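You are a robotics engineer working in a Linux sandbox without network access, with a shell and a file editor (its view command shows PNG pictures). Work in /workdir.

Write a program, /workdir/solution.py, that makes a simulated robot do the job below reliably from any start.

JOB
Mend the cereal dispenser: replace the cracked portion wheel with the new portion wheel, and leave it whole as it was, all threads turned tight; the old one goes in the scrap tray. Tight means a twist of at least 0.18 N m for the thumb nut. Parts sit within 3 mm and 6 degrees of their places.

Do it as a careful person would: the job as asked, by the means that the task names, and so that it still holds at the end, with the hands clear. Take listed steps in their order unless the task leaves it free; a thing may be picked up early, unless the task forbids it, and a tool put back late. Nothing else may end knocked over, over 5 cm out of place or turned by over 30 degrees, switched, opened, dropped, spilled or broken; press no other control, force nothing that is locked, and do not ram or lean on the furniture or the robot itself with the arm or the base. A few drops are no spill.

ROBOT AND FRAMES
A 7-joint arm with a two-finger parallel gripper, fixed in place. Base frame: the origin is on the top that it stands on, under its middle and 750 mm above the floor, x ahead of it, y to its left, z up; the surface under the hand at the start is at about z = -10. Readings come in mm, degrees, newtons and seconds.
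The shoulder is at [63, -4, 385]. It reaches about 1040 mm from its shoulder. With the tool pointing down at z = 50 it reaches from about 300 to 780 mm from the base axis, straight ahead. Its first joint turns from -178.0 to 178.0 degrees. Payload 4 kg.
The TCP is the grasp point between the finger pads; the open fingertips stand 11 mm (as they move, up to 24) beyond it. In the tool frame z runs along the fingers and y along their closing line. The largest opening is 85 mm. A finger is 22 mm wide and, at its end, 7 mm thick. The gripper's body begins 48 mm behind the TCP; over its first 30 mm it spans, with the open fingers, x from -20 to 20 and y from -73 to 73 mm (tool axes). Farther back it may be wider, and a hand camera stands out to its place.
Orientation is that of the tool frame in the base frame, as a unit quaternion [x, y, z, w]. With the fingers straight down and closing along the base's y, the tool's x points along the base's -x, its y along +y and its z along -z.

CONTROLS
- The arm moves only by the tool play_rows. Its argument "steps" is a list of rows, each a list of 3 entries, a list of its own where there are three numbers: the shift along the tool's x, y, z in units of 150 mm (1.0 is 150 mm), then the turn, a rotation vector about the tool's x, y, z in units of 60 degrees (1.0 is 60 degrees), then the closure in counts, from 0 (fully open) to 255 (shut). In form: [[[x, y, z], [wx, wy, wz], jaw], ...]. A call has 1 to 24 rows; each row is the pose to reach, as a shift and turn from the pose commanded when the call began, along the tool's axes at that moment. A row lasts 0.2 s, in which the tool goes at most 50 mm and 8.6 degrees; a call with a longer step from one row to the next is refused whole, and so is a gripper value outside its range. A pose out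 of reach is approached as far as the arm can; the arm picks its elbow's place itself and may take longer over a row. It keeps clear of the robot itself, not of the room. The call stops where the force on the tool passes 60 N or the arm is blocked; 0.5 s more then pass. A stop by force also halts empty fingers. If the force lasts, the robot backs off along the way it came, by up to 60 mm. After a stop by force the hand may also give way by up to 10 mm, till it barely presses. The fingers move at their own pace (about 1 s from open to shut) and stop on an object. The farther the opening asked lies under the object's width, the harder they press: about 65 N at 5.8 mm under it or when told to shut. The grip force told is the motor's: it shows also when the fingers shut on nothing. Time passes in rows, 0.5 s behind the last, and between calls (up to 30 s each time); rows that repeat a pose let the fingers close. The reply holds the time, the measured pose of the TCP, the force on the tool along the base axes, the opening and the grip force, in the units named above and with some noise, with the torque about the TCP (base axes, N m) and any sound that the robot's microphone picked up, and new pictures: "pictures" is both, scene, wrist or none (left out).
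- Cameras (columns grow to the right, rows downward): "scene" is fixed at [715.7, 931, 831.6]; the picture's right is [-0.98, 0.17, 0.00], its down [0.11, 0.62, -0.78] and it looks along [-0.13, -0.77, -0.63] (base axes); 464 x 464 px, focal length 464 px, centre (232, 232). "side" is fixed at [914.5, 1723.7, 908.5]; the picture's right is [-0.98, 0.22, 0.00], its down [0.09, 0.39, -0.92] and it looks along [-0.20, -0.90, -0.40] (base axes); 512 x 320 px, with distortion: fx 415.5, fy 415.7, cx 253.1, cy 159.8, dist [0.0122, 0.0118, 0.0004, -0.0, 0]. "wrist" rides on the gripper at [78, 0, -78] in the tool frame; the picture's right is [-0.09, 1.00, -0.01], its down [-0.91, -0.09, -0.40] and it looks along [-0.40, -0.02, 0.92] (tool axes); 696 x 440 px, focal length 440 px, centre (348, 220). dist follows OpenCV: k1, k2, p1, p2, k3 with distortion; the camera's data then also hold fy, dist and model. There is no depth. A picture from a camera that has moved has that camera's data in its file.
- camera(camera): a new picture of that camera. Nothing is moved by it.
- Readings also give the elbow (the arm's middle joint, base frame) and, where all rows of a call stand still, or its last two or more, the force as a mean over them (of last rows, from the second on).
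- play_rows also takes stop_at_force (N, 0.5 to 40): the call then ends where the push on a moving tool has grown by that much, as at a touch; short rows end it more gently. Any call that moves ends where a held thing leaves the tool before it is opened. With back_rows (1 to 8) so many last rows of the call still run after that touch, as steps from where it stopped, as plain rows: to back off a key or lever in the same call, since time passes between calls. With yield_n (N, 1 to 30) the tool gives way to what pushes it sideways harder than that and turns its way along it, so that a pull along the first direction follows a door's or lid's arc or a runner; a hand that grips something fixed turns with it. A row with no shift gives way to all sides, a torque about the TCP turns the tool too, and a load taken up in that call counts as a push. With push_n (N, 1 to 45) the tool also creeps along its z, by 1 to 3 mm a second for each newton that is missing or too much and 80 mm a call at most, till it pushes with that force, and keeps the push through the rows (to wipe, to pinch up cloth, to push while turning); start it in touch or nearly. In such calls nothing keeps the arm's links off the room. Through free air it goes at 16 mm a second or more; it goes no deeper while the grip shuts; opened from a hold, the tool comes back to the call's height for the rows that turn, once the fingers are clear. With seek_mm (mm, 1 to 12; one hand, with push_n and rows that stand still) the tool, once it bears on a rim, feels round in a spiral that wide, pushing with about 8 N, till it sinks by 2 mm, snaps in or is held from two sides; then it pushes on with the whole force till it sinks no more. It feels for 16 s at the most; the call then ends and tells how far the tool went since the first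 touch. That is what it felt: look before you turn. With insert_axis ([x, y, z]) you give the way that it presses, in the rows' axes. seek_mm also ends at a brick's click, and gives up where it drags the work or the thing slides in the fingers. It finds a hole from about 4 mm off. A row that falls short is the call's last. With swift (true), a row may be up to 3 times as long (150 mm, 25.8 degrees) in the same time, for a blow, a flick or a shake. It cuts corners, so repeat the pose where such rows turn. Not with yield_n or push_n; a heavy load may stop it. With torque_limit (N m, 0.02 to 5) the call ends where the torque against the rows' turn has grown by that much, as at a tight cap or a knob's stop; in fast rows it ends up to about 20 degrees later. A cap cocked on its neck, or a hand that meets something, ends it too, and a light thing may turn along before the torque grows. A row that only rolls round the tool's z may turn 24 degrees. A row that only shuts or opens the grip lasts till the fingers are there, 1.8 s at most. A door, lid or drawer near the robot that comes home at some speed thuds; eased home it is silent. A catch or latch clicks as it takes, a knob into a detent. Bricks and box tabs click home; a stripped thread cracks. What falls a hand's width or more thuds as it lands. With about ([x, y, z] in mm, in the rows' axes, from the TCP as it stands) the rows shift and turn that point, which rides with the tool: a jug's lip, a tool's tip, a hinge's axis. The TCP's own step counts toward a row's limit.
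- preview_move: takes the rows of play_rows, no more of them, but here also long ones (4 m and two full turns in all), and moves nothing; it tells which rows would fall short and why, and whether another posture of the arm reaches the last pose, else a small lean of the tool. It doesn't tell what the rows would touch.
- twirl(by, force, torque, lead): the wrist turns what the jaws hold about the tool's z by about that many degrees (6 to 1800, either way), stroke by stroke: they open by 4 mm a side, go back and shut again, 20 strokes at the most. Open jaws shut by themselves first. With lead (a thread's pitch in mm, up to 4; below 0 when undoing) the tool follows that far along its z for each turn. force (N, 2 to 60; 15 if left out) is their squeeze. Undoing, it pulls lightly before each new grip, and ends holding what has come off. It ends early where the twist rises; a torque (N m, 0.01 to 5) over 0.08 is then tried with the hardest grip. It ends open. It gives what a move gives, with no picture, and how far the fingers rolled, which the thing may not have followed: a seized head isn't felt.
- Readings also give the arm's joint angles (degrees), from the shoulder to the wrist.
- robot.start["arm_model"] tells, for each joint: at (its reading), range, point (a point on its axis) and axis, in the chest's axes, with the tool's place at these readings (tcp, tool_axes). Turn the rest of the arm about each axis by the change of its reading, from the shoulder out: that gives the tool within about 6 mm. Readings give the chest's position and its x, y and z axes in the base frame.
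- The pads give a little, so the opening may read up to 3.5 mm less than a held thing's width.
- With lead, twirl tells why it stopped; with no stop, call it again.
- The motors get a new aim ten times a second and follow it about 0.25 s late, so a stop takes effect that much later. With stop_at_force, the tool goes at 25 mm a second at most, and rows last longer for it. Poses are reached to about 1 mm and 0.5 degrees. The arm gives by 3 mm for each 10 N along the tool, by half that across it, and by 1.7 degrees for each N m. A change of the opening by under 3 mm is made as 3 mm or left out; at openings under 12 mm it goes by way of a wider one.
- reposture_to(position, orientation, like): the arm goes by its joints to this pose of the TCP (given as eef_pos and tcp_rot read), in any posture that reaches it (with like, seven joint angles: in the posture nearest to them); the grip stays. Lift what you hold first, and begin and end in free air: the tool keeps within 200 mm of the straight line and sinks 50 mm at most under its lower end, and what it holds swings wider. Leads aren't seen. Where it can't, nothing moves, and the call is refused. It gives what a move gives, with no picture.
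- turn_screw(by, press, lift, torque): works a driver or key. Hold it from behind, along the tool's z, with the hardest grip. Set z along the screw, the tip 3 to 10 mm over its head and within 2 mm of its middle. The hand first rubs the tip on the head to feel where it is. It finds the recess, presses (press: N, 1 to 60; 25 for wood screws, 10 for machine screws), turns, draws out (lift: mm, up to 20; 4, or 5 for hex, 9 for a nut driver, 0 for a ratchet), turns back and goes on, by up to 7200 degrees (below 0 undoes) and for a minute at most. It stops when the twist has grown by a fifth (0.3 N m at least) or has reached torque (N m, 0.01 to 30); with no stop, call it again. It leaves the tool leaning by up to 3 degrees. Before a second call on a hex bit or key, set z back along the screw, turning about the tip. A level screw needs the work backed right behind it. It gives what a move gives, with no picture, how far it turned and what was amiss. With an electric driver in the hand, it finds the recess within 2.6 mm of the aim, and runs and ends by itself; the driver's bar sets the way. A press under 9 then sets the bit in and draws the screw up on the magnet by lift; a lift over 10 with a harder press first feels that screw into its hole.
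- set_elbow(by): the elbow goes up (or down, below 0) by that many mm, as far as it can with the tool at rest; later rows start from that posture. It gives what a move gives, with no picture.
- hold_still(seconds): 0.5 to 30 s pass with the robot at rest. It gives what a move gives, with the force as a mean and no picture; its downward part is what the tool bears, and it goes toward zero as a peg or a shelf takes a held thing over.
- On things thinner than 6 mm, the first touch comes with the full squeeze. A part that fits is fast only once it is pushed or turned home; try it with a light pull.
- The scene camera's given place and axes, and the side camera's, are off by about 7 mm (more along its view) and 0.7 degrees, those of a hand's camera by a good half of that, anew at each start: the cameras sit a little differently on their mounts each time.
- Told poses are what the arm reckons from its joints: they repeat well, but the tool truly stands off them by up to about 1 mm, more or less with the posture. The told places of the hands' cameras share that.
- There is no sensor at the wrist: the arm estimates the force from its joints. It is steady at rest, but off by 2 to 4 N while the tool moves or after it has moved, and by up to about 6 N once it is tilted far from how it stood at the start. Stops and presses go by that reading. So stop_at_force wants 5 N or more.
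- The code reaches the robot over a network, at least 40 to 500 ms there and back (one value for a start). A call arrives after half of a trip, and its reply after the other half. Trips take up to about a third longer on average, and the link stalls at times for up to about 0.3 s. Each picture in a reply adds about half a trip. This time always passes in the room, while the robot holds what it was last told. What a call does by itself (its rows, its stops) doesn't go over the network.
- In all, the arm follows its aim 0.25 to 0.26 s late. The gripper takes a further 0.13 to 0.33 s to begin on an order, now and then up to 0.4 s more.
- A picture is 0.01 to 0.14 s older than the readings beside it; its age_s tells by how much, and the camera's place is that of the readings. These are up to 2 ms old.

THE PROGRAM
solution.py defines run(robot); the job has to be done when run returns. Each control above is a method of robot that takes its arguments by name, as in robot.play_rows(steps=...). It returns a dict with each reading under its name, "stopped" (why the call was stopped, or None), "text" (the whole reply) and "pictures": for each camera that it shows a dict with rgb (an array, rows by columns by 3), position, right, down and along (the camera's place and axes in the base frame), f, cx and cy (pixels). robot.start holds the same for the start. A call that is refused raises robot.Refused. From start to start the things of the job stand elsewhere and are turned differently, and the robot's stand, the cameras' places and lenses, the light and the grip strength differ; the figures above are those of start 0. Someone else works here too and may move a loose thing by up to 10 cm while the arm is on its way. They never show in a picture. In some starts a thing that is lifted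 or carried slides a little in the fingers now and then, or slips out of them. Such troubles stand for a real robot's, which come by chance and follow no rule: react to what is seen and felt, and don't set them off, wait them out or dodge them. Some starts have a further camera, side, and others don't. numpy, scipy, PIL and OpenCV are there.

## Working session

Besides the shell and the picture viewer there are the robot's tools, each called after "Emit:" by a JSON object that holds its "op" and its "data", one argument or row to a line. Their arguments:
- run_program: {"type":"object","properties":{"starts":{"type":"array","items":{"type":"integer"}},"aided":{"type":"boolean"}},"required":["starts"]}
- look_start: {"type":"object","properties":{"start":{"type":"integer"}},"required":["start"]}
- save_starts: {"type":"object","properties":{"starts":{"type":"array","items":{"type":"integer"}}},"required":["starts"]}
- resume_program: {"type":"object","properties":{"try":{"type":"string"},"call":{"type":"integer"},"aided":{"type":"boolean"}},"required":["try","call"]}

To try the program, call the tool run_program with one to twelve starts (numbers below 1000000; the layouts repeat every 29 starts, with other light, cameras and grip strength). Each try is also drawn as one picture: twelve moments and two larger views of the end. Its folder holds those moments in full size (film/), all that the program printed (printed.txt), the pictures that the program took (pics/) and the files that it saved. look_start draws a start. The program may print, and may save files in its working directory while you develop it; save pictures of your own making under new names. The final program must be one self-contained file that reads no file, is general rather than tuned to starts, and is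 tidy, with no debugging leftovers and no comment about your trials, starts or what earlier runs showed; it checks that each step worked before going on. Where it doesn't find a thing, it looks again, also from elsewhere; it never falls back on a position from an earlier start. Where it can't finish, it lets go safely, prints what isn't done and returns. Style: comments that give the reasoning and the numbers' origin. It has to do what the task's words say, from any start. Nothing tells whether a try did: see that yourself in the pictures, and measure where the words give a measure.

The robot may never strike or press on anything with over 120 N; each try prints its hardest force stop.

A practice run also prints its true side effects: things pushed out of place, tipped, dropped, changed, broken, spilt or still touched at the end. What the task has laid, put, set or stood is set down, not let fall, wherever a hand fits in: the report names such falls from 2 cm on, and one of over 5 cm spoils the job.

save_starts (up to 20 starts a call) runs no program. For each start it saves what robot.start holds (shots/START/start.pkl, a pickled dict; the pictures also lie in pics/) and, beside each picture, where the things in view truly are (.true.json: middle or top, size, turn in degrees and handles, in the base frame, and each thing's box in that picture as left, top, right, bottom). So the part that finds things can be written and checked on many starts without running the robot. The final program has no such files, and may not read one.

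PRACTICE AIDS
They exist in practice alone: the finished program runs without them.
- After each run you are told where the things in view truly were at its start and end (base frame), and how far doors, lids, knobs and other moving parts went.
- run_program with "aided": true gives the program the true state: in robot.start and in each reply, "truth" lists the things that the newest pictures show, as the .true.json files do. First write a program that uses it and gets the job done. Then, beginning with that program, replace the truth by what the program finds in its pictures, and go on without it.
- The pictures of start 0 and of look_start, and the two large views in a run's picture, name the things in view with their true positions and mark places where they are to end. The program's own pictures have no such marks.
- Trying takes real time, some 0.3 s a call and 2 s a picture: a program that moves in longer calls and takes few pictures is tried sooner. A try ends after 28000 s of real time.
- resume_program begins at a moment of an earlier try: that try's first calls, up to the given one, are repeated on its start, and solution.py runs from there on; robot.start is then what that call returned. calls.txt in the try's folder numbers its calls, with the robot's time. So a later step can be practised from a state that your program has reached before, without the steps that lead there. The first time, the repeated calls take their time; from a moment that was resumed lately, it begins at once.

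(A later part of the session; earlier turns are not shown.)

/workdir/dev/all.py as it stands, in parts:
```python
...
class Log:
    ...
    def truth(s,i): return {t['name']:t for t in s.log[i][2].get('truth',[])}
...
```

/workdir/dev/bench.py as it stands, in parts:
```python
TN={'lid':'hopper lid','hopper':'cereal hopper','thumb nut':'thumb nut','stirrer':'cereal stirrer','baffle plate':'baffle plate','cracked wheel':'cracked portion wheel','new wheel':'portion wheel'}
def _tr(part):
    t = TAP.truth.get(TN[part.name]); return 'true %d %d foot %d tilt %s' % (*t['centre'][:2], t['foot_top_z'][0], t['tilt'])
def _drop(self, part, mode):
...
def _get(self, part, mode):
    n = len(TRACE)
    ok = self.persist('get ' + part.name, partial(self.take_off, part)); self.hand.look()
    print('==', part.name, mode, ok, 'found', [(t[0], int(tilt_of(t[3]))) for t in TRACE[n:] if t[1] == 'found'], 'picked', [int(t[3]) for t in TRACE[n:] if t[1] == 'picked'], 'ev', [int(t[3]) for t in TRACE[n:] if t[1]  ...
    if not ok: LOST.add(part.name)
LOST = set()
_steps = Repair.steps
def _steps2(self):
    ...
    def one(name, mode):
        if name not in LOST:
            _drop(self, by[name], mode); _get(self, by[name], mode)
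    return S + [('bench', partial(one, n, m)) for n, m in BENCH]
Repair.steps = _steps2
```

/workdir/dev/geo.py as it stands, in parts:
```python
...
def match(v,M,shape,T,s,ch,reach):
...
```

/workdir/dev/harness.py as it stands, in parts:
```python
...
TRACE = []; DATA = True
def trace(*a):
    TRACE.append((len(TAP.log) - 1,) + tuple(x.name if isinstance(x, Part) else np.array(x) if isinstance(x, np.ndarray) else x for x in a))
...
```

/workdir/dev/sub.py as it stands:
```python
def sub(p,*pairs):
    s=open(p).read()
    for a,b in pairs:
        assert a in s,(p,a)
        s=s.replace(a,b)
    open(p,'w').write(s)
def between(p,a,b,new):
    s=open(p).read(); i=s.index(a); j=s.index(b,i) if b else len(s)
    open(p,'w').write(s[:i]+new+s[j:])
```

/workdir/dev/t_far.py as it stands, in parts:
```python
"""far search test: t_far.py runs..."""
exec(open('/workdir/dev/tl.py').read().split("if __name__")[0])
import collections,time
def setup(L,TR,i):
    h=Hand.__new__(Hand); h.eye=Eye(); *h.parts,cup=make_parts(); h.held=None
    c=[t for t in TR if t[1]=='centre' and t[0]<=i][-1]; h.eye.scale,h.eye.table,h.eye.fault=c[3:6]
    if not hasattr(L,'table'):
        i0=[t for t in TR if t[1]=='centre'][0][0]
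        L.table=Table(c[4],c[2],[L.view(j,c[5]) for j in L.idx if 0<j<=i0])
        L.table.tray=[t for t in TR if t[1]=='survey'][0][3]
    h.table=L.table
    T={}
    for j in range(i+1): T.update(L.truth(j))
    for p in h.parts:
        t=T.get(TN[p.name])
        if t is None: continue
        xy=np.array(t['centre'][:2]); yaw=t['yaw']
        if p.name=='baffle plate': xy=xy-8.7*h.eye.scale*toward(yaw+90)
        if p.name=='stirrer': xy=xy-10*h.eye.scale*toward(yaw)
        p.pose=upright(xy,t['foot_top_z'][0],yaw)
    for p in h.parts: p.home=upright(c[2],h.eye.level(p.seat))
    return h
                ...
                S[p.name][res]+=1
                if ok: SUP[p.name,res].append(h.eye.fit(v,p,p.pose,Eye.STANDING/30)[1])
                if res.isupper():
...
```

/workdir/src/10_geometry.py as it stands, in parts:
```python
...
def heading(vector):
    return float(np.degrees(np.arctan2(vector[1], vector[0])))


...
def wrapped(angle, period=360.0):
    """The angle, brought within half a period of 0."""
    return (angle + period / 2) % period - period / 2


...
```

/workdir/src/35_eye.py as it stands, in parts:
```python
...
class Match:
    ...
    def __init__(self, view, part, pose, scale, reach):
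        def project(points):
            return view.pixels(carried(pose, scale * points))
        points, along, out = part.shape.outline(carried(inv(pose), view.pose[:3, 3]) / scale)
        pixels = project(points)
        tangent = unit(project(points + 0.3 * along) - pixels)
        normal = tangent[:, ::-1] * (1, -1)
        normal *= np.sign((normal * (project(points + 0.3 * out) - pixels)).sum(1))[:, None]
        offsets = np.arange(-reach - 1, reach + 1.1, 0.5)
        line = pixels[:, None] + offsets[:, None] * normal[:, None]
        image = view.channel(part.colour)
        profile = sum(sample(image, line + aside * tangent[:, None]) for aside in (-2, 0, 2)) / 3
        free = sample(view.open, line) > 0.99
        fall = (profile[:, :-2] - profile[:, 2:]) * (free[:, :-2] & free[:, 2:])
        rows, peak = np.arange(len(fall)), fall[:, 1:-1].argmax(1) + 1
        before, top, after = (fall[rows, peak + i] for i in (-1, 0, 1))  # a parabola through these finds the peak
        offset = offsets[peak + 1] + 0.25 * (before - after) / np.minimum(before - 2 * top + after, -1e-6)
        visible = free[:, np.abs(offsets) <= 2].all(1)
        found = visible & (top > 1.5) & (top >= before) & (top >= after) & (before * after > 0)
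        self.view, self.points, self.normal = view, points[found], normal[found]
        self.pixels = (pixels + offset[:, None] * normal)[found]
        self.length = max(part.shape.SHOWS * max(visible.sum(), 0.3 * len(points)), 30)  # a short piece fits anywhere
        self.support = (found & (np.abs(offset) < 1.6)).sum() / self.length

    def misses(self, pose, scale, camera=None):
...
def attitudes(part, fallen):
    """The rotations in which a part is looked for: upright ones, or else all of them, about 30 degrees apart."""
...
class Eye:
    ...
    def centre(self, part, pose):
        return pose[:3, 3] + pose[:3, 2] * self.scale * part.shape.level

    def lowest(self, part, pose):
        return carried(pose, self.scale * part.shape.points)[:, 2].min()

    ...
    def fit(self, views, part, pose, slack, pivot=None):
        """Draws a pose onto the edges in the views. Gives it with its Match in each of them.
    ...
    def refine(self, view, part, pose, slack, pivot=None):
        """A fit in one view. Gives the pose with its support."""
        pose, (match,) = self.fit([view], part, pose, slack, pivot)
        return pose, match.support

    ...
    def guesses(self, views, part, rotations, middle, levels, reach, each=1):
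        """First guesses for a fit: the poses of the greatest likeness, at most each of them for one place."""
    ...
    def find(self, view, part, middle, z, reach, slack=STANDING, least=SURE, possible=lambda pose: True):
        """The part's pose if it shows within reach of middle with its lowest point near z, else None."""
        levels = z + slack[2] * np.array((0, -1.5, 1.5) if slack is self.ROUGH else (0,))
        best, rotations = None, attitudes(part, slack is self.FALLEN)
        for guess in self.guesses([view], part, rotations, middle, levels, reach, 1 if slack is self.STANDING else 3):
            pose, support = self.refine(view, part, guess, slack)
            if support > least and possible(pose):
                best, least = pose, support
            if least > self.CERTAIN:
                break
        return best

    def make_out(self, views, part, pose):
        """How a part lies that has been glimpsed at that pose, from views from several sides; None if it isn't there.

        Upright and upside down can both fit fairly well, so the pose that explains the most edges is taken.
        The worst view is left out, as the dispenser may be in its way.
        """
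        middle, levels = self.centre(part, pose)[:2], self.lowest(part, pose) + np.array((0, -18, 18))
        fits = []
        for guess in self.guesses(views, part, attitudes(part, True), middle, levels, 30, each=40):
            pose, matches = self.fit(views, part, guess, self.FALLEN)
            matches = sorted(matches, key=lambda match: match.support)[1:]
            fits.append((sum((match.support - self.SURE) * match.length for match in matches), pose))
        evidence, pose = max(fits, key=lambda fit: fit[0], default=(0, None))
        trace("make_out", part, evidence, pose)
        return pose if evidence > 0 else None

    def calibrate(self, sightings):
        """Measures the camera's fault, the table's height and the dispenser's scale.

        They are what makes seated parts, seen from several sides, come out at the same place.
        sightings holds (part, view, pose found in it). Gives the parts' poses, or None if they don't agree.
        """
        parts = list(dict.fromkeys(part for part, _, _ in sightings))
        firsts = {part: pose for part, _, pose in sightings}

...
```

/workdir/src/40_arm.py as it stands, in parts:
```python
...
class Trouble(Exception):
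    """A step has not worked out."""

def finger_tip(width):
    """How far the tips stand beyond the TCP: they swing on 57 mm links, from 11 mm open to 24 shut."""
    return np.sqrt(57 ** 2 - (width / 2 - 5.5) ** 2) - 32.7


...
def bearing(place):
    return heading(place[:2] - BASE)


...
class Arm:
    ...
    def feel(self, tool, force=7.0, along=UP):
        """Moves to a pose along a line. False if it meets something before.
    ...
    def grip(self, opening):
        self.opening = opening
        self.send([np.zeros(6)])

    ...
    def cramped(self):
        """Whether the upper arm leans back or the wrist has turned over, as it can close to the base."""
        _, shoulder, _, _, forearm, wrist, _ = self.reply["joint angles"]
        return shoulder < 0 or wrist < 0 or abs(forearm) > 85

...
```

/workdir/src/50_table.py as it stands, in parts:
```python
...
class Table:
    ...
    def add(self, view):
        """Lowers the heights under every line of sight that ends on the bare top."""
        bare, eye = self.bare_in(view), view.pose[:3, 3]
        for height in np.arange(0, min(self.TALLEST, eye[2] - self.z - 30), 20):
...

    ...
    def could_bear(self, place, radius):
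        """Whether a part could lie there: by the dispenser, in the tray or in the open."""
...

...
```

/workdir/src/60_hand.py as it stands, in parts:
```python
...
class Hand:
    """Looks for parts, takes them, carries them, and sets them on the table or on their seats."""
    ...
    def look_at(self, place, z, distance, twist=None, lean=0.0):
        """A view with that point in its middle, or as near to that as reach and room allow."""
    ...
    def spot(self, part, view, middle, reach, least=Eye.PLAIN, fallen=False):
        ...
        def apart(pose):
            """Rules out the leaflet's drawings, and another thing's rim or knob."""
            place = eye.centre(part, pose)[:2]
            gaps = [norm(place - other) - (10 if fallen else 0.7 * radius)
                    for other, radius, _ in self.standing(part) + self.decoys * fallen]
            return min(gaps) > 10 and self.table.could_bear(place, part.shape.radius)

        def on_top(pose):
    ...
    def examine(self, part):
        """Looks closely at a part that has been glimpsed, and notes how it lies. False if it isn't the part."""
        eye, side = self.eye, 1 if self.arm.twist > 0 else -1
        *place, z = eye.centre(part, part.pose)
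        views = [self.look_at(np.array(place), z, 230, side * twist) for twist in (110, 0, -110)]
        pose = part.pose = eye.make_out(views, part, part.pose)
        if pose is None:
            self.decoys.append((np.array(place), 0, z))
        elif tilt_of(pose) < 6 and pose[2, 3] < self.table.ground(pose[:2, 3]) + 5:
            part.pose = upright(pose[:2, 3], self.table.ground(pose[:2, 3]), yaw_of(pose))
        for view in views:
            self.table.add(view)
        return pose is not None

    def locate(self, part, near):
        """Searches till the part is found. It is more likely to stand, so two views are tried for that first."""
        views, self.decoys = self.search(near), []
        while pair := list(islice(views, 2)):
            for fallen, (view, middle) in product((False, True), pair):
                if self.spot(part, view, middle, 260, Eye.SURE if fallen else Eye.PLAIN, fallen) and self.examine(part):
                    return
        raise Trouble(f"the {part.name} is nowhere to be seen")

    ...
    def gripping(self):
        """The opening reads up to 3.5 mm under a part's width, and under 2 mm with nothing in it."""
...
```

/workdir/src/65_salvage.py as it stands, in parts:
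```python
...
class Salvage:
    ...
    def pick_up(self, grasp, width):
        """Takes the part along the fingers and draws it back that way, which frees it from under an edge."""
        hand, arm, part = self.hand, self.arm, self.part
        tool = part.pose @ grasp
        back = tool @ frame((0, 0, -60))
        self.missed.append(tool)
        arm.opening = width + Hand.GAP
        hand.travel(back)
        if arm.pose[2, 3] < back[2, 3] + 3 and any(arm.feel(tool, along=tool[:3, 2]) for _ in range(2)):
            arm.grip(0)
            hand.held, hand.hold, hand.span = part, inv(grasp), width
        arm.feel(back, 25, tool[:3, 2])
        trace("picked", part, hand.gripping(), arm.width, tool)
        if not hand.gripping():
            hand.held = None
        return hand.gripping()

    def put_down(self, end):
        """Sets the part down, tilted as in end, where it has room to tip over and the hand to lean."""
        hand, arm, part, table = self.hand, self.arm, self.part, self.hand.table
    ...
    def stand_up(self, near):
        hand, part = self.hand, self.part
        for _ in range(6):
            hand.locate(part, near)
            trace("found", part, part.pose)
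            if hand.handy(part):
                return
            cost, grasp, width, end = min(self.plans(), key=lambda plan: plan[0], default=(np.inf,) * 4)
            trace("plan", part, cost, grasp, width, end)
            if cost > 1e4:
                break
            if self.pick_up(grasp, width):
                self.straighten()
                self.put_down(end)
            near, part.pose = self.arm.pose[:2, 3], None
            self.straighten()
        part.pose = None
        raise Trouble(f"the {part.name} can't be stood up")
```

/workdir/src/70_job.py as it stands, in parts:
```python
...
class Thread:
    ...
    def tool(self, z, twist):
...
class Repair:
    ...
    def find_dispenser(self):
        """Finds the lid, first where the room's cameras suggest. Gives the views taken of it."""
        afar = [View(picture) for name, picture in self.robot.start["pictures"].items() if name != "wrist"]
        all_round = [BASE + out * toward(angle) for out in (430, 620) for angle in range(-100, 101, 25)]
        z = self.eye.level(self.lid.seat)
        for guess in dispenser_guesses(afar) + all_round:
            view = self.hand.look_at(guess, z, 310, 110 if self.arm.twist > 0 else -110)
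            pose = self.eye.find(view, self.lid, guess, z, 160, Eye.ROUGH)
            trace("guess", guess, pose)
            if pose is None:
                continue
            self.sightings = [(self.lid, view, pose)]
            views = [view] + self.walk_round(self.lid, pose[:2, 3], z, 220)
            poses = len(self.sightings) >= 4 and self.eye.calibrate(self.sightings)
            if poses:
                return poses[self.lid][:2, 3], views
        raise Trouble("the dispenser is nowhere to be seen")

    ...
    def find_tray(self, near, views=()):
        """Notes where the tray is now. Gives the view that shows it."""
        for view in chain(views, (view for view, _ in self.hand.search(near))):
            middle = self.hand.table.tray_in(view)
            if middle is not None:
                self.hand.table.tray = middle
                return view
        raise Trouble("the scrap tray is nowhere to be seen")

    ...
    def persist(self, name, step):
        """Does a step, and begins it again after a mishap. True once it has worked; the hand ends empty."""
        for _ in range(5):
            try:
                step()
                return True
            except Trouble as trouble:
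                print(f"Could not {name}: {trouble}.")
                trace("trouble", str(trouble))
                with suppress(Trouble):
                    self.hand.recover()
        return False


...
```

View /workdir/v/m.png

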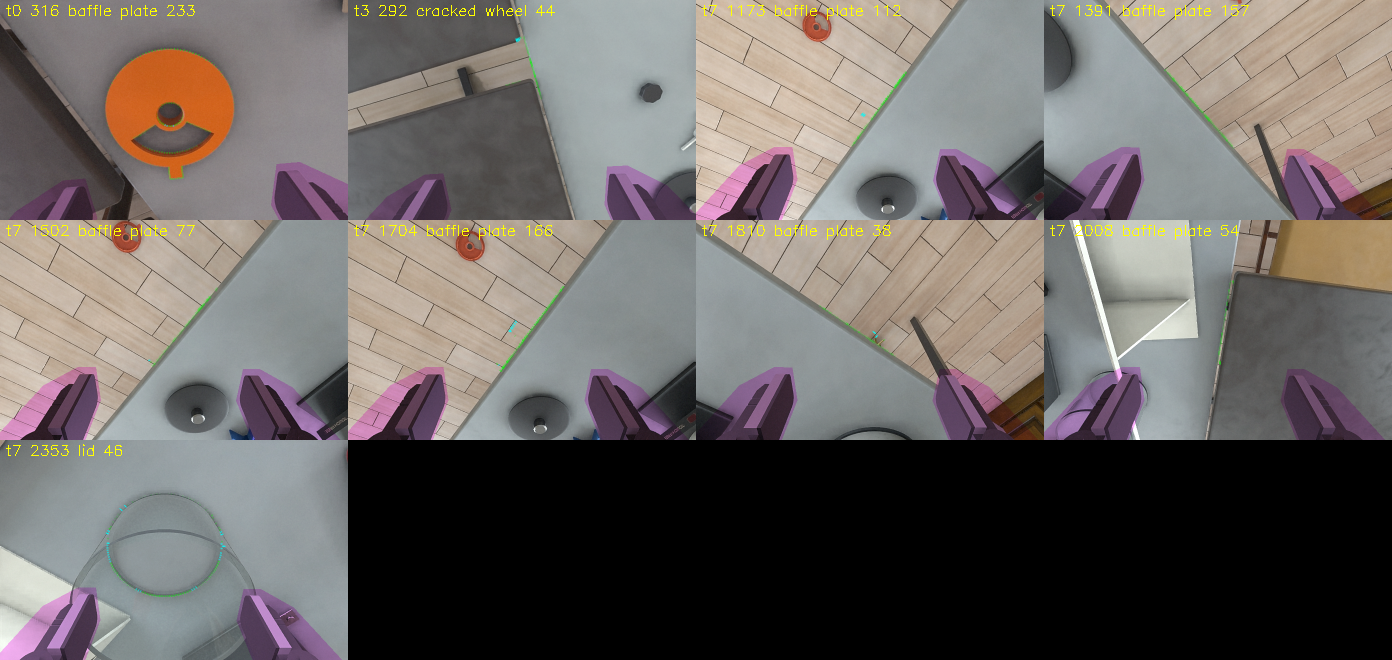

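```bash
cd /workdir && python3 dev/tl.py 042_start0 316 334 | cut -c1-190;  python3 dev/tl.py 042_start0 335 420 -t | grep "plan\|tipped" | cut -c1-190; python3 dev/tl.py 042_start12 340 400 -t | grep "plan\|tipped" | cut -c1-190; python3 dev/tl.py 042_start3 536 562 | cut -c1-170
```

```text
042_start0 [ 0.94 -9.85]
316 PIC 367_ 
    316 make_out baffle plate 233 (356.2 -431.2 9.6 y104.4 t179.8)
    316 found baffle plate (356.2 -431.2 9.6 y104.4 t179.8)
    316 plan baffle plate 387 (0.0 80.8 -10.8 y-90.0 t16.0) 14 (0.0 4.7 62.4 y-0.0 t92.0)
317 t821 21 415.9 -415.8 239.4 tw-25 w 36.0 g0 F-2 1 -1 Tz 0.02 
318 t825 17 449.7 -407.2 121.8 tw-119 w 36.0 g0 F1 1 -1 Tz 0.05 
319 t828 10 stop_a=7.0 450.5 -407.5 78.3 tw-120 w 36.0 g0 F-3 2 1 Tz 0.15 
320 t832 14 stop_a=7.0 434.3 -410.5 20.8 tw-118 w 36.0 g0 F-0 2 0 Tz 0.04 
321 t833 1 434.7 -410.8 21.1 tw-118 w 14.8 g65 F-1 2 2 Tz 0.08  baffle plate 364 -429 foot -10 y104 t180
322 t837 14 stop_a=25 450.6 -406.9 78.8 tw-119 w 14.8 g65 F-1 1 -2 Tz 0.17  baffle plate 380 -426 foot 47 y105 t180
    322 picked baffle plate True 14.8 (434.4 -411.2 20.6 y-165.7 t164.2)
323 t840 12 450.3 -406.9 379.7 tw-119 w 14.8 g65 F-1 1 -2 Tz 0.1  baffle plate 388 -423 foot 310 y105 t164
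324 t845 21 233.6 -500.0 308.6 tw23 w 14.8 g65 F1 3 -4 Tz 0.15  baffle plate 235 -543 foot 156 y-107 t112
325 t848 11 162.9 -507.8 194.1 tw88 w 14.8 g65 F2 3 -4 Tz 0.49  baffle plate 144 -511 foot 50 y-80 t92
326 t852 14 stop_a=7.0 162.5 -507.9 134.5 tw89 w 14.8 g65 F1 3 -3 Tz 0.54  baffle plate 144 -511 foot -10 y-80 t92
    326 tipped baffle plate (155.0 -508.8 53.3 y-80.0 t92.2) (162.4 -507.8 134.0 y10.0 t108.0)
327 t853 1 162.4 -507.9 134.5 tw89 w 14.8 g0 F1 3 -3 Tz 0.52  baffle plate 71 -523 foot -10 y-77 t179
328 t855 1 162.4 -507.9 134.4 tw89 w 17.6 g0 F1 3 -2 Tz 0.5  baffle plate 71 -523 foot -10 y-77 t180
329 t856 1 162.4 -507.9 134.4 tw89 w 35.6 g0 F1 3 -2 Tz 0.53 
330 t860 14 stop_a=25 219.0 -497.3 152.4 tw83 w 35.6 g0 F-0 4 -3 Tz 0.48 
331 t864 16 219.4 -497.4 380.3 tw83 w 35.6 g0 F-0 2 -1 Tz 0.12  cross divide 121 -275 foot -4 y-159 t0
332 t867 8 314.7 -477.6 317.5 tw79 w 85.2 g0 F-1 0 -0 Tz 0.11  cross divide 101 -220 foot -4 y-159 t0
333 PIC 386_ 
334 t872 21 163.7 -515.3 317.8 tw-46 w 85.2 g0 F0 -0 1 Tz 0.13 
    342 plan baffle plate 368 (0.0 79.0 -11.7 y-90.0 t8.0) 14 (0.0 4.6 62.1 y-0.0 t100.0)
    349 tipped baffle plate (74.1 -549.1 53.0 y-79.7 t99.7) (72.4 -549.6 132.4 y10.0 t108.0)
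    367 plan baffle plate 456 (0.0 65.7 -12.7 y90.0 t56.0) 14 (-0.0 -4.1 77.1 y-0.0 t120.0)
    377 tipped baffle plate (73.8 -551.8 67.1 y59.7 t119.9) (111.5 -574.0 17.1 y-30.0 t176.0)
    394 plan baffle plate 324 (0.0 85.6 -10.7 y90.0 t32.0) 14 (0.0 4.6 60.4 y-0.0 t76.0)
    403 tipped baffle plate (74.9 -549.3 51.0 y-80.2 t76.0) (105.1 -543.8 131.3 y-170.0 t108.0)
    350 plan baffle plate 430 (0.0 80.0 -12.7 y90.0 t8.0) 15 (0.0 4.5 61.7 y-0.0 t116.0)
    357 tipped baffle plate (313.9 -426.9 52.8 y-60.0 t116.1) (293.4 -439.6 130.2 y-150.0 t108.0)
    373 plan baffle plate 307 (0.0 85.5 -15.5 y90.0 t48.0) 15 (0.0 4.4 57.5 y-0.0 t60.0)
    382 tipped baffle plate (313.7 -427.7 48.6 y-59.7 t59.7) (362.4 -399.7 114.7 y-150.0 t108.0)
042_start3 [ 0.95 -3.81]
536 t1435 1 455.0 -314.2 220.4 tw-91 w 85.2 g0 F-3 -2 -1 Tz -0.21  thumb nut 324 -585 foot -6 y-172 t155
537 t1439 17 455.1 -316.0 397.3 tw90 w 85.2 g0 F-2 0 -2 Tz -0.07  thumb nut 320 -583 foot -4 y179 t180
538 t1441 8 516.8 -262.5 324.0 tw81 w 85.2 g0 F-1 2 -0 Tz -0.03 
539 PIC 599_ 
540 t1446 21 421.4 -351.1 324.8 tw-47 w 85.2 g0 F-1 2 -1 Tz -0.12  cross divide 179 -285 foot 1 y-100 t0
541 t1448 8 393.1 -368.6 325.5 tw-81 w 85.2 g0 F-2 -0 -1 Tz -0.05 
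542 PIC 602_ 
543 t1454 10 338.2 -180.7 288.7 tw-110 w 85.2 g0 F-1 0 -1 Tz 0.02 
544 t1455 1 stop_a=7.0 339.2 -181.1 286.5 tw-110 w 85.2 g0 F-1 0 1 Tz -0.14 
545 PIC 605_ 
546 t1459 20 344.4 -189.0 288.6 tw1 w 85.2 g0 F-1 1 -1 Tz -0.03 
547 t1460 1 stop_a=7.0 343.2 -189.1 286.7 tw1 w 85.2 g0 F-1 1 -0 Tz 0.04 
548 PIC 609_ 
549 t1465 20 350.4 -181.2 288.5 tw109 w 85.2 g0 F-2 1 0 Tz -0.17 
550 t1466 1 stop_a=7.0 350.1 -181.1 287.3 tw109 w 85.2 g0 F-1 1 -1 Tz 0.02 
551 PIC 612_ 
    551 make_out thumb nut 6.6 (358.2 -176.6 25.5 y-32.5 t88.1)
    551 found thumb nut (358.2 -176.6 25.5 y-32.5 t88.1)
    551 plan thumb nut 537 (19.4 8.0 10.1 y22.5 t72.0) 30.3 (4.1 1.7 8.8 y-4.6 t36.0)
552 t1477 21 371.6 -179.1 264.2 tw-39 w 52.0 g0 F-3 3 -0 Tz 0.12 
553 t1480 10 379.3 -178.4 240.1 tw-91 w 52.4 g0 F-3 1 0 Tz 0.28 
554 t1484 21 stop_a=7.0 380.0 -178.7 146.5 tw-91 w 52.4 g0 F-2 2 -1 Tz 0.11 
555 t1487 10 stop_a=7.0 380.5 -178.2 100.8 tw-92 w 52.4 g0 F-2 2 0 Tz 0.11 
556 t1490 14 stop_a=7.0 356.9 -186.5 45.9 tw-88 w 52.0 g0 F-2 2 -1 Tz 0.01 
557 t1492 1 356.7 -186.9 47.1 tw-88 w 4.0 g28 F-2 2 3 Tz 0.09  scrap 320 -90 foot 0 y-121 tNone scrap tray 320 -90 foot -4 y-121 t0
558 t1495 14 stop_a=25 380.0 -178.8 100.2 tw-92 w 4.0 g28 F-3 3 -3 Tz 0.03  scrap 345 -82 foot 0 y-122 tNone scrap tray 345 -81 foot 47 y-122 t1
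    558 picked thumb nut False 4 (356.9 -187.3 46.2 y-120.5 t155.9)
559 t1498 12 380.5 -179.8 380.5 tw-92 w 4.0 g28 F-2 1 -2 Tz -0.2  scrap 360 -77 foot 0 y-117 tNone scrap tray 356 -78 foot 287 y-117 t24
560 t1502 8 327.4 -241.0 324.3 tw-77 w 85.2 g0 F-1 1 -1 Tz -0.09  scrap 393 -117 foot 0 y-133 tNone scrap tray 393 -117 foot -4 y-133 t0
561 PIC 622_ 
562 t1506 21 415.2 -147.6 324.4 tw46 w 85.2 g0 F-2 2 0 Tz -0.13 
```

```bash
cd /workdir && python3 - <<'EOF'
import sys; sys.path.insert(0,'/workdir/dev')
from sub import *
S='/workdir/src/65_salvage.py'; E='/workdir/src/35_eye.py'; H='/workdir/src/60_hand.py'; J='/workdir/src/70_job.py'; A='/workdir/src/40_arm.py'
sub(S,('''        arm.feel(back, 25, tool[:3, 2])
        trace("picked", part, hand.gripping(), arm.width, tool)
        if not hand.gripping():
            hand.held = None
        return hand.gripping()
''','''        trace("picked", part, hand.gripping(), arm.width, tool)
        if not hand.gripping():  # whatever else the fingers have caught stays where it is
            hand.held = None
            arm.grip(width + Hand.GAP)
        arm.feel(back, 25, tool[:3, 2])
        return hand.held is not None
'''),('for _ in range(6):\n            hand.locate','for _ in range(8):\n            hand.locate'))
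sub(E,('''        self.support = (found & (np.abs(offset) < 1.6)).sum() / self.length
''','''        close = found & (np.abs(offset) < 1.6)
        self.support = close.sum() / self.length
        self.rounded = norm(normal[close].sum(0)) < 0.75 * close.sum()  # more than an edge of the furniture
'''),
('''            pose, support = self.refine(view, part, guess, slack)
            if support > least and possible(pose):
                best, least = pose, support
''','''            pose, (match,) = self.fit([view], part, guess, slack)
            if match.support > least and match.rounded and possible(pose):
                best, least = pose, match.support
'''))
between(E,'        fits = []\n','    def calibrate','''        best, most = None, 0
        for guess in self.guesses(views, part, attitudes(part, True), middle, levels, 30, each=40):
            pose, matches = self.fit(views, part, guess, self.FALLEN)
            matches = sorted(matches, key=lambda match: match.support)[1:]
            plain = np.mean([match.support * match.rounded for match in matches]) > self.PLAIN
            evidence = sum((match.support - self.SURE) * match.length for match in matches)
            if plain and evidence > most and self.lowest(part, pose) > self.table - 5:
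                best, most = pose, evidence
        trace("make_out", part, most, best)
        return best

''')
sub(H,('''        eye, side = self.eye, 1 if self.arm.twist > 0 else -1
        *place, z = eye.centre(part, part.pose)
        views = [self.look_at(np.array(place), z, 230, side * twist) for twist in (110, 0, -110)]
        pose = part.pose = eye.make_out(views, part, part.pose)
        if pose is None:
            self.decoys.append((np.array(place), 0, z))
''','''        centre, twists = self.eye.centre(part, part.pose), (110, 0, -110)
        place, z = centre[:2], centre[2]
        if norm(place - self.table.axis) < self.CORNERS + 50 and z < self.eye.table + 90:  # in the dispenser's lee
            away = heading(place - self.table.axis) - bearing(place)
            twists = sorted(range(-135, 136, 45), key=lambda twist: abs(wrapped(twist - away)))[:3]
        views = [self.look_at(place, z, 230, twist) for twist in sorted(twists, reverse=bool(self.arm.twist > 0))]
        pose = part.pose = self.eye.make_out(views, part, part.pose)
        if pose is None:
            self.decoys.append((place, 0, z))
'''),
('''        raise Trouble(f"the {part.name} is nowhere to be seen")''','''        raise Lost(f"the {part.name} is nowhere to be seen")'''),
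('''            return min(gaps) > 10 and self.table.could_bear(place, part.shape.radius)
''','''            sunken = eye.lowest(part, pose) < eye.table - 25  # more than the error of one view
            return min(gaps) > 10 and not sunken and self.table.could_bear(place, part.shape.radius)
'''))
sub(A,('''def finger_tip(width):''','''class Lost(Trouble):
    """A search of the whole table has not found a thing."""


def finger_tip(width):'''),
('''        """Whether the upper arm leans back or the wrist has turned over, as it can close to the base."""''','''        """Whether the upper arm leans back, or the wrist has turned over or is bent nearly to its 117 degrees."""'''),
('shoulder < 0 or wrist < 0 or','shoulder < 0 or not 0 < wrist < 113 or'))
sub(J,('raise Trouble("the dispenser is nowhere','raise Lost("the dispenser is nowhere'),('raise Trouble("the scrap tray is nowhere','raise Lost("the scrap tray is nowhere'),
('''        for _ in range(5):
            try:
                step()
''','''        patience = 5
        while patience > 0:
            try:
                step()
'''),('''                trace("trouble", str(trouble))
''','''                trace("trouble", str(trouble))
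                patience -= 3 if isinstance(trouble, Lost) else 1  # the whole table is searched twice at most
'''))
sub('/workdir/dev/bench.py',("""        if name not in LOST:
            _drop(self, by[name], mode); _get(self, by[name], mode)
""","""        if not LOST and _time.process_time() < 900:
            LOST.add(name); _drop(self, by[name], mode); LOST.clear(); _get(self, by[name], mode)
"""),("""    n = len(TRACE)
""","""    n = len(TRACE); global LIMIT; LIMIT = len(TAP.log) + 170
"""),("LOST = set()\n","""LOST = set(); LIMIT = 1e9
_look = Hand.look
def _look2(self):
    if len(TAP.log) > LIMIT: raise SystemError('bench limit; ' + '; '.join(p.name + ' ' + _tr(p) for p in self.parts if p.pose is None or TAP.truth[TN[p.name]]['tilt']))
    return _look(self)
Hand.look = _look2
"""),("    if not ok: LOST.add(part.name)\n","    LIMIT = 1e9\n    if not ok: LOST.add(part.name)\n"))
EOF
./build.sh "$(cat dev/bench.py; echo "BENCH=[('stirrer','disp'),('cracked wheel','tray'),('baffle plate','disp'),('lid','disp'),('cracked wheel','disp'),('thumb nut','disp'),('hopper','disp')]")"
sed -i 's/h.eye.fit(/h.eye.refine(/g; s/h.held=None/h.held=None; h.decoys=[]/' dev/t_far.py; timeout 550 python3 dev/t_far.py 023
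```

```text
built
lid {'absent': 38, 'right': 11, 'FALSE': 2}
hopper {'absent': 23, 'right': 6}
thumb nut {'right': 11, 'absent': 5}
stirrer {'right': 5, 'MISS': 1, 'absent': 9}
baffle plate {'absent': 11, 'right': 4}
new wheel {'right': 12, 'absent': 2}
cracked wheel {'right': 23, 'absent': 32, 'MISS': 1}
('baffle plate', 'right') [0.77 0.93 0.95 0.99]
('cracked wheel', 'right') [0.72 0.74 0.79 0.85 0.91 0.91 0.92 0.92]
('hopper', 'right') [1.05 1.09 1.1  1.15 1.15 1.18]
('lid', 'FALSE') [0.79 0.78]
('lid', 'right') [0.71 0.78 0.81 0.87 0.87 0.88 0.95 0.95]
('new wheel', 'right') [0.77 0.81 0.93 0.98 0.98 0.98 0.99 0.99]
('stirrer', 'right') [0.78 0.95 0.95 0.95 1.  ]
('thumb nut', 'right') [0.81 0.84 0.88 0.91 0.94 0.94 0.94 1.  ]
198 s
```

View /workdir/v/m.png

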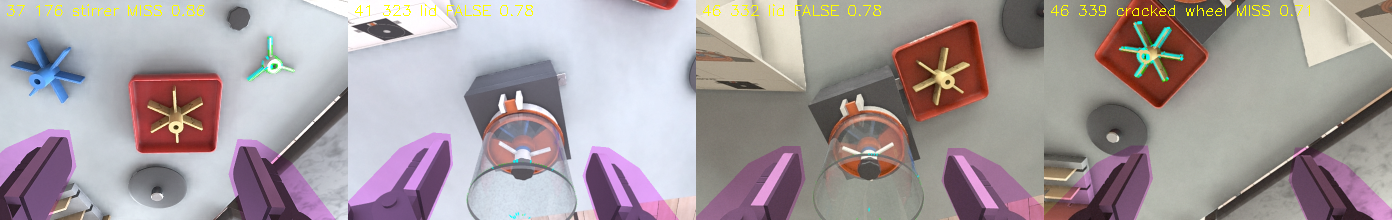

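Emit:
{"op": "run_program", "data": {
  "starts": [1,5,9,14,20,25],
  "aided": true
}}

```text
start 1: the program ran to its end; ended at 1576 s after 590 calls; force stops 0; side effects: cd nut on the floor; picture: runs/043_start1/film.png
truly, at the start (base frame, mm): portion wheel middle [615.0, 293.0, 22.0], turned -159.0 degrees; baffle plate middle [457.0, 166.0, 115.0], turned -2.0 degrees; cereal stirrer middle [466.0, 157.0, 139.0], turned -2.0 degrees; cereal hopper middle [456.0, 158.0, 160.0], turned -2.0 degrees; hopper lid middle [456.0, 158.0, 220.0], turned -2.0 degrees; thumb nut middle [456.0, 158.0, 156.0], turned -2.0 degrees; cracked portion wheel middle [456.0, 158.0, 105.0], turned -2.0 degrees; scrap top [760.0, 133.0, 2.0], turned -11.0 degrees
truly, at the end (base frame, mm): portion wheel middle [617.0, 293.0, 22.0], turned -158.0 degrees; baffle plate middle [596.0, -10.0, 7.0], turned 61.0 degrees; cereal stirrer middle [283.0, 238.0, 7.0], turned 20.0 degrees; cereal hopper middle [438.0, -60.0, 49.0], turned -1.0 degrees; hopper lid middle [515.0, 400.0, 13.0], turned 110.0 degrees; thumb nut middle [729.0, -1662.0, -735.0], turned 157.0 degrees; cracked portion wheel middle [535.0, -145.0, 22.0], turned 80.0 degrees; scrap top [762.0, 134.0, 2.0], turned -12.0 degrees
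   [181] heard: thud
== stirrer disp True found [(192, 0)] picked [] ev [112] true 283 238 foot -2 tilt 0
   [220] heard: thud
== cracked wheel tray True found [(233, 142), (261, 0)] picked [1] ev [252, 289] true 756 -19 foot -2 tilt 0
== baffle plate disp True found [(300, 0)] picked [] ev [277] true 594 -10 foot -2 tilt 0
== lid disp True found [(354, 179), (378, 170), (406, 0)] picked [1, 1] ev [0, 0, 125, 73, 132] true 515 400 foot -2 tilt 0
   [429] heard: thud, thud
== cracked wheel disp True found [(440, 97), (467, 0)] picked [1] ev [180, 292] true 535 -145 foot -2 tilt 0
   [490] heard: thud, thud, thud
   [491] heard: thud
   [572] out of reach, approached as far as the arm can: row 17 (row 17: the arm would meet the robot's body; short by 2.0 mm and 10.0 degrees)
Could not get thumb nut: the arm did not arrive: out of reach.
   [577] out of reach, approached as far as the arm can: row 16 (row 16: the arm would meet the robot's body; short by 6.0 mm and 0.0 degrees)
   [578] out of reach, approached as far as the arm can: row 1 (row 1: the arm would meet the robot's body; short by 4.0 mm and 0.0 degrees)
Could not get thumb nut: the fingers do not get round the thumb nut.
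   [582] out of reach, approached as far as the arm can: row 19 (row 19: the arm would meet the robot's body; short by 9.0 mm and 6.0 degrees)
Could not get thumb nut: the arm did not arrive: out of reach.
   [584] out of reach, approached as far as the arm can: row 2 (row 2: the arm would meet the robot's body; short by 14.0 mm and 0.0 degrees)
Could not get thumb nut: a move was refused (it found no way there; nothing moved).
   [585] out of reach, approached as far as the arm can: row 7 (row 7: the arm would meet the robot's body; short by 3.0 mm and 0.0 degrees)
Could not get thumb nut: a move was refused (it found no way there; nothing moved).
== thumb nut disp False found [] picked [] ev [0, 0, 0, 0, 0, 0, 0, 0] true 729 -1662 foot -742 tilt 180
The dispenser is mended, and the cracked wheel is in the scrap tray.
real 1547 s, cpu 287, calls 588

start 5: the program ran to its end; ended at 783 s after 316 calls; force stops 0; side effects: none; picture: runs/043_start5/film.png
truly, at the start (base frame, mm): portion wheel middle [500.0, 223.0, 24.0], turned 9.0 degrees; baffle plate middle [330.0, 259.0, 117.0], turned 11.0 degrees; cereal stirrer middle [341.0, 253.0, 142.0], turned 11.0 degrees; cereal hopper middle [332.0, 251.0, 163.0], turned 11.0 degrees; hopper lid middle [332.0, 251.0, 223.0], turned 11.0 degrees; thumb nut middle [332.0, 251.0, 159.0], turned 11.0 degrees; cracked portion wheel middle [332.0, 251.0, 108.0], turned 11.0 degrees; scrap top [588.0, 436.0, 3.0], turned 0.0 degrees
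truly, at the end (base frame, mm): portion wheel middle [508.0, 224.0, 24.0], turned 8.0 degrees; baffle plate middle [167.0, 208.0, 9.0], turned -14.0 degrees; cereal stirrer middle [643.0, 233.0, 9.0], turned 20.0 degrees; cereal hopper middle [350.0, 469.0, 51.0], turned 31.0 degrees; hopper lid middle [611.0, 100.0, 15.0], turned -18.0 degrees; thumb nut middle [166.0, 310.0, 7.0], turned 4.0 degrees; cracked portion wheel middle [245.0, 567.0, 24.0], turned 53.0 degrees; scrap top [588.0, 437.0, 3.0], turned 0.0 degrees; leaflet middle [-7.0, 433.0, 124.0], turned 23.0 degrees
   [164] heard: thud
== stirrer disp True found [(181, 27), (205, 0)] picked [1] ev [0, 138, 149] true 643 233 foot -1 tilt 0
   [230] heard: thud
== cracked wheel tray True found [(241, 22), (264, 0)] picked [1] ev [261, 303] true 245 567 foot -1 tilt 0
   [306] out of reach, approached as far as the arm can: row 4 (row 4: the arm would meet the robot's body; short by 30.0 mm and 0.0 degrees)
Could not get baffle plate: the arm did not arrive: out of reach.
   [308] out of reach, approached as far as the arm can: row 4 (row 4: the arm would meet the robot's body; short by 25.0 mm and 0.0 degrees)
Could not get baffle plate: the arm did not arrive: out of reach.
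   [310] out of reach, approached as far as the arm can: row 4 (row 4: the arm would meet the robot's body; short by 23.0 mm and 0.0 degrees)
Could not get baffle plate: the arm did not arrive: out of reach.
   [312] out of reach, approached as far as the arm can: row 4 (row 4: the arm would meet the robot's body; short by 24.0 mm and 0.0 degrees)
Could not get baffle plate: the arm did not arrive: out of reach.
   [314] out of reach, approached as far as the arm can: row 5 (row 5: the arm would meet the robot's body; short by 32.0 mm and 0.0 degrees)
Could not get baffle plate: the arm did not arrive: out of reach.
== baffle plate disp False found [(304, 0)] picked [] ev [280] true 167 208 foot -1 tilt 0
The dispenser is mended, and the cracked wheel is in the scrap tray.
real 817 s, cpu 169, calls 316

start 9: the program ran to its end; ended at 1905 s after 667 calls; force stops 0; side effects: none; picture: runs/043_start9/film.png
truly, at the start (base frame, mm): portion wheel middle [328.0, 49.0, 19.0], turned 46.0 degrees; baffle plate middle [470.0, 208.0, 113.0], turned -130.0 degrees; cereal stirrer middle [458.0, 206.0, 138.0], turned -130.0 degrees; cereal hopper middle [464.0, 213.0, 159.0], turned -130.0 degrees; hopper lid middle [464.0, 213.0, 220.0], turned -130.0 degrees; thumb nut middle [464.0, 213.0, 155.0], turned -130.0 degrees; cracked portion wheel middle [464.0, 213.0, 104.0], turned -130.0 degrees; scrap top [373.0, -134.0, -1.0], turned -124.0 degrees; scrap tray middle [373.0, -134.0, 11.0], turned -124.0 degrees
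truly, at the end (base frame, mm): 
   [182] heard: thud
== stirrer disp True found [(193, 0)] picked [] ev [140] true 457 -2 foot -5 tilt 0
   [219] heard: thud
== cracked wheel tray True found [(230, 23), (254, 0)] picked [1] ev [299, 280] true 542 385 foot -5 tilt 0
   [278] heard: thud
== baffle plate disp True found [(289, 167), (316, 0)] picked [1] ev [205, 296] true 633 57 foot -5 tilt 0
== lid disp True found [(372, 179), (398, 0)] picked [1] ev [0, 0, 119, 147] true 431 475 foot -5 tilt 0
== cracked wheel disp True found [(436, 141), (457, 141), (475, 141), (492, 141), (510, 141), (535, 0)] picked [0, 0, 0, 0, 1] ev [220, 241, 219, 238, 240, 298] true 556 410 foot -5 tilt 0
   [560] heard: thud
== thumb nut disp True found [(571, 0), (600, 0)] picked [1] ev [74, 78] true 551 -66 foot -5 tilt 0
   [625] heard: thud
== hopper disp True found [(651, 0)] picked [] ev [0, 356] true 266 312 foot -5 tilt 180
The dispenser is mended, and the cracked wheel is in the scrap tray.
real 1969 s, cpu 386, calls 667

start 14: the program ran to its end; ended at 1652 s after 580 calls; force stops 0; side effects: none; picture: runs/043_start14/film.png
truly, at the start (base frame, mm): portion wheel middle [311.0, 150.0, 19.0], turned 58.0 degrees; baffle plate middle [489.0, 285.0, 117.0], turned -133.0 degrees; cereal stirrer middle [477.0, 284.0, 142.0], turned -133.0 degrees; cereal hopper middle [483.0, 291.0, 164.0], turned -133.0 degrees; hopper lid middle [483.0, 291.0, 227.0], turned -133.0 degrees; thumb nut middle [483.0, 291.0, 160.0], turned -133.0 degrees; cracked portion wheel middle [483.0, 291.0, 107.0], turned -133.0 degrees; scrap top [367.0, -99.0, -2.0], turned -154.0 degrees
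truly, at the end (base frame, mm): portion wheel middle [311.0, 150.0, 19.0], turned 58.0 degrees; baffle plate middle [405.0, 509.0, 4.0], turned 11.0 degrees; cereal stirrer middle [428.0, 65.0, 4.0], turned -109.0 degrees; cereal hopper middle [266.0, 340.0, 48.0], turned -125.0 degrees; hopper lid middle [765.0, 512.0, 11.0], turned 152.0 degrees; thumb nut middle [570.0, 0.0, 2.0], turned -70.0 degrees; cracked portion wheel middle [550.0, -95.0, 19.0], turned 150.0 degrees; scrap top [367.0, -99.0, -2.0], turned -154.0 degrees; handle board middle [151.0, -236.0, 67.0], turned -144.0 degrees; cross divider middle [118.0, -191.0, 22.0], turned -144.0 degrees; divider rest middle [118.0, -191.0, 5.0], turned -144.0 degrees; cross divider middle [86.0, -146.0, 22.0], turned -144.0 degrees; scrap tray middle [367.0, -99.0, 10.0], turned -154.0 degrees; toppings sign middle [-88.0, -181.0, 15.0], turned -152.0 degrees; caddy base middle [-144.0, -355.0, 18.0], turned -133.0 degrees
== stirrer disp True found [(176, 179), (204, 178), (229, 0)] picked [1, 1] ev [76, 128, 123] true 428 65 foot -6 tilt 0
   [256] heard: thud
== cracked wheel tray True found [(267, 37), (291, 0)] picked [1] ev [288, 272] true 550 -95 foot -6 tilt 0
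== baffle plate disp True found [(328, 179), (354, 179), (381, 0)] picked [1, 1] ev [219, 246, 304] true 405 509 foot -6 tilt 0
Could not get lid: the lid is nowhere to be seen.
CRASH SystemError: bench limit;
real 1754 s, cpu 472, calls 580

start 20: the program ran to its end; ended at 596 s after 241 calls; force stops 0; side effects: cd wheel old was dropped, not set down; picture: runs/043_start20/film.png
truly, at the start (base frame, mm): portion wheel middle [506.0, 63.0, 20.0], turned 64.0 degrees; baffle plate middle [532.0, 242.0, 113.0], turned -129.0 degrees; cereal stirrer middle [520.0, 240.0, 137.0], turned -129.0 degrees; cereal hopper middle [526.0, 247.0, 158.0], turned -129.0 degrees; hopper lid middle [526.0, 247.0, 217.0], turned -129.0 degrees; thumb nut middle [526.0, 247.0, 154.0], turned -129.0 degrees; cracked portion wheel middle [526.0, 247.0, 103.0], turned -129.0 degrees; scrap top [457.0, -111.0, 0.0], turned -107.0 degrees
truly, at the end (base frame, mm): portion wheel middle [506.0, 63.0, 20.0], turned 64.0 degrees; baffle plate middle [458.0, 454.0, 5.0], turned -100.0 degrees; cereal stirrer middle [398.0, 121.0, 5.0], turned -22.0 degrees; cereal hopper middle [320.0, 325.0, 47.0], turned -98.0 degrees; hopper lid middle [666.0, 49.0, 12.0], turned -159.0 degrees; thumb nut middle [636.0, -75.0, 3.0], turned 55.0 degrees; cracked portion wheel middle [467.0, -138.0, 24.0], turned 110.0 degrees; scrap top [457.0, -111.0, 0.0], turned -107.0 degrees; scrap tray middle [457.0, -111.0, 12.0], turned -107.0 degrees; handle board middle [214.0, -357.0, 69.0], turned -144.0 degrees; cross divider middle [181.0, -311.0, 24.0], turned -144.0 degrees; divider rest middle [181.0, -311.0, 6.0], turned -144.0 degrees; cross divider middle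 [149.0, -266.0, 24.0], turned -144.0 degrees
   [174] heard: thud, thud
== stirrer disp True found [(185, 0), (212, 0)] picked [1] ev [126, 144] true 398 121 foot -4 tilt 0
   [237] heard: thud
   [237] t=588 STOP stopped in row 9: the held thing left the tool; the commanded pose is now the measured one
Could not bench: the arm did not arrive: stopped in row 9: the held thing left the tool; the commanded pose is now the measured one.
The dispenser is mended, and the cracked wheel is in the scrap tray.
real 518 s, cpu 46, calls 241

start 25: the program ran to its end; ended at 1941 s after 624 calls; force stops 0; side effects: cd wheel old was dropped, not set down; picture: runs/043_start25/film.png
truly, at the start (base frame, mm): portion wheel middle [518.0, 0.0, 19.0], turned 137.0 degrees; baffle plate middle [648.0, 112.0, 117.0], turned -147.0 degrees; cereal stirrer middle [635.0, 114.0, 142.0], turned -147.0 degrees; cereal hopper middle [644.0, 119.0, 165.0], turned -147.0 degrees; hopper lid middle [644.0, 119.0, 227.0], turned -147.0 degrees; thumb nut middle [644.0, 119.0, 160.0], turned -147.0 degrees; cracked portion wheel middle [644.0, 119.0, 107.0], turned -147.0 degrees; scrap top [438.0, -227.0, -2.0], turned -126.0 degrees; scrap tray middle [438.0, -227.0, 9.0], turned -126.0 degrees; handle board middle [180.0, -321.0, 71.0], turned -171.0 degrees; cross divider middle [171.0, -263.0, 24.0], turned -171.0 degrees
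truly, at the end (base frame, mm): portion wheel middle [519.0, -1.0, 19.0], turned 137.0 degrees; baffle plate middle [428.0, 137.0, 3.0], turned -109.0 degrees; cereal stirrer middle [393.0, -36.0, 3.0], turned 106.0 degrees; cereal hopper middle [530.0, 335.0, 47.0], turned 173.0 degrees; hopper lid middle [660.0, -110.0, 10.0], turned -91.0 degrees; thumb nut middle [625.0, -237.0, 1.0], turned -107.0 degrees; cracked portion wheel middle [1055.0, 490.0, 19.0], turned -61.0 degrees; scrap top [438.0, -227.0, -2.0], turned -126.0 degrees
   [171] heard: thud
   [222] out of reach, approached as far as the arm can: row 14 (row 14: joint 6 at its end (1 is at the shoulder); short by 10.0 mm and 4.0 degrees)
Could not get stirrer: the arm did not arrive: out of reach.
== stirrer disp True found [(190, 179), (215, 179), (240, 0), (263, 0)] picked [0, 1, 1] ev [0, 149, 0, 144, 148, 153] true 393 -36 foot -6 tilt 0
   [289] heard: thud
== cracked wheel tray True found [(300, 21), (325, 0)] picked [1] ev [273, 300] true 375 -380 foot -6 tilt 0
== baffle plate disp True found [(361, 6), (386, 0)] picked [1] ev [275, 279] true 428 137 foot -6 tilt 0
== lid disp True found [(427, 179), (445, 179), (470, 0)] picked [0, 1] ev [0, 124, 118, 137] true 660 -110 foot -6 tilt 0
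   [495] heard: thud, thud
Could not get cracked wheel: the cracked wheel is nowhere to be seen.
Could not get cracked wheel: the cracked wheel is nowhere to be seen.
== cracked wheel disp False found [] picked [] ev [0, 0, 0, 0, 0, 0, 0, 0] true 1055 490 foot -6 tilt 0
The dispenser is mended, and the cracked wheel is in the scrap tray.
real 2135 s, cpu 611, calls 624
```

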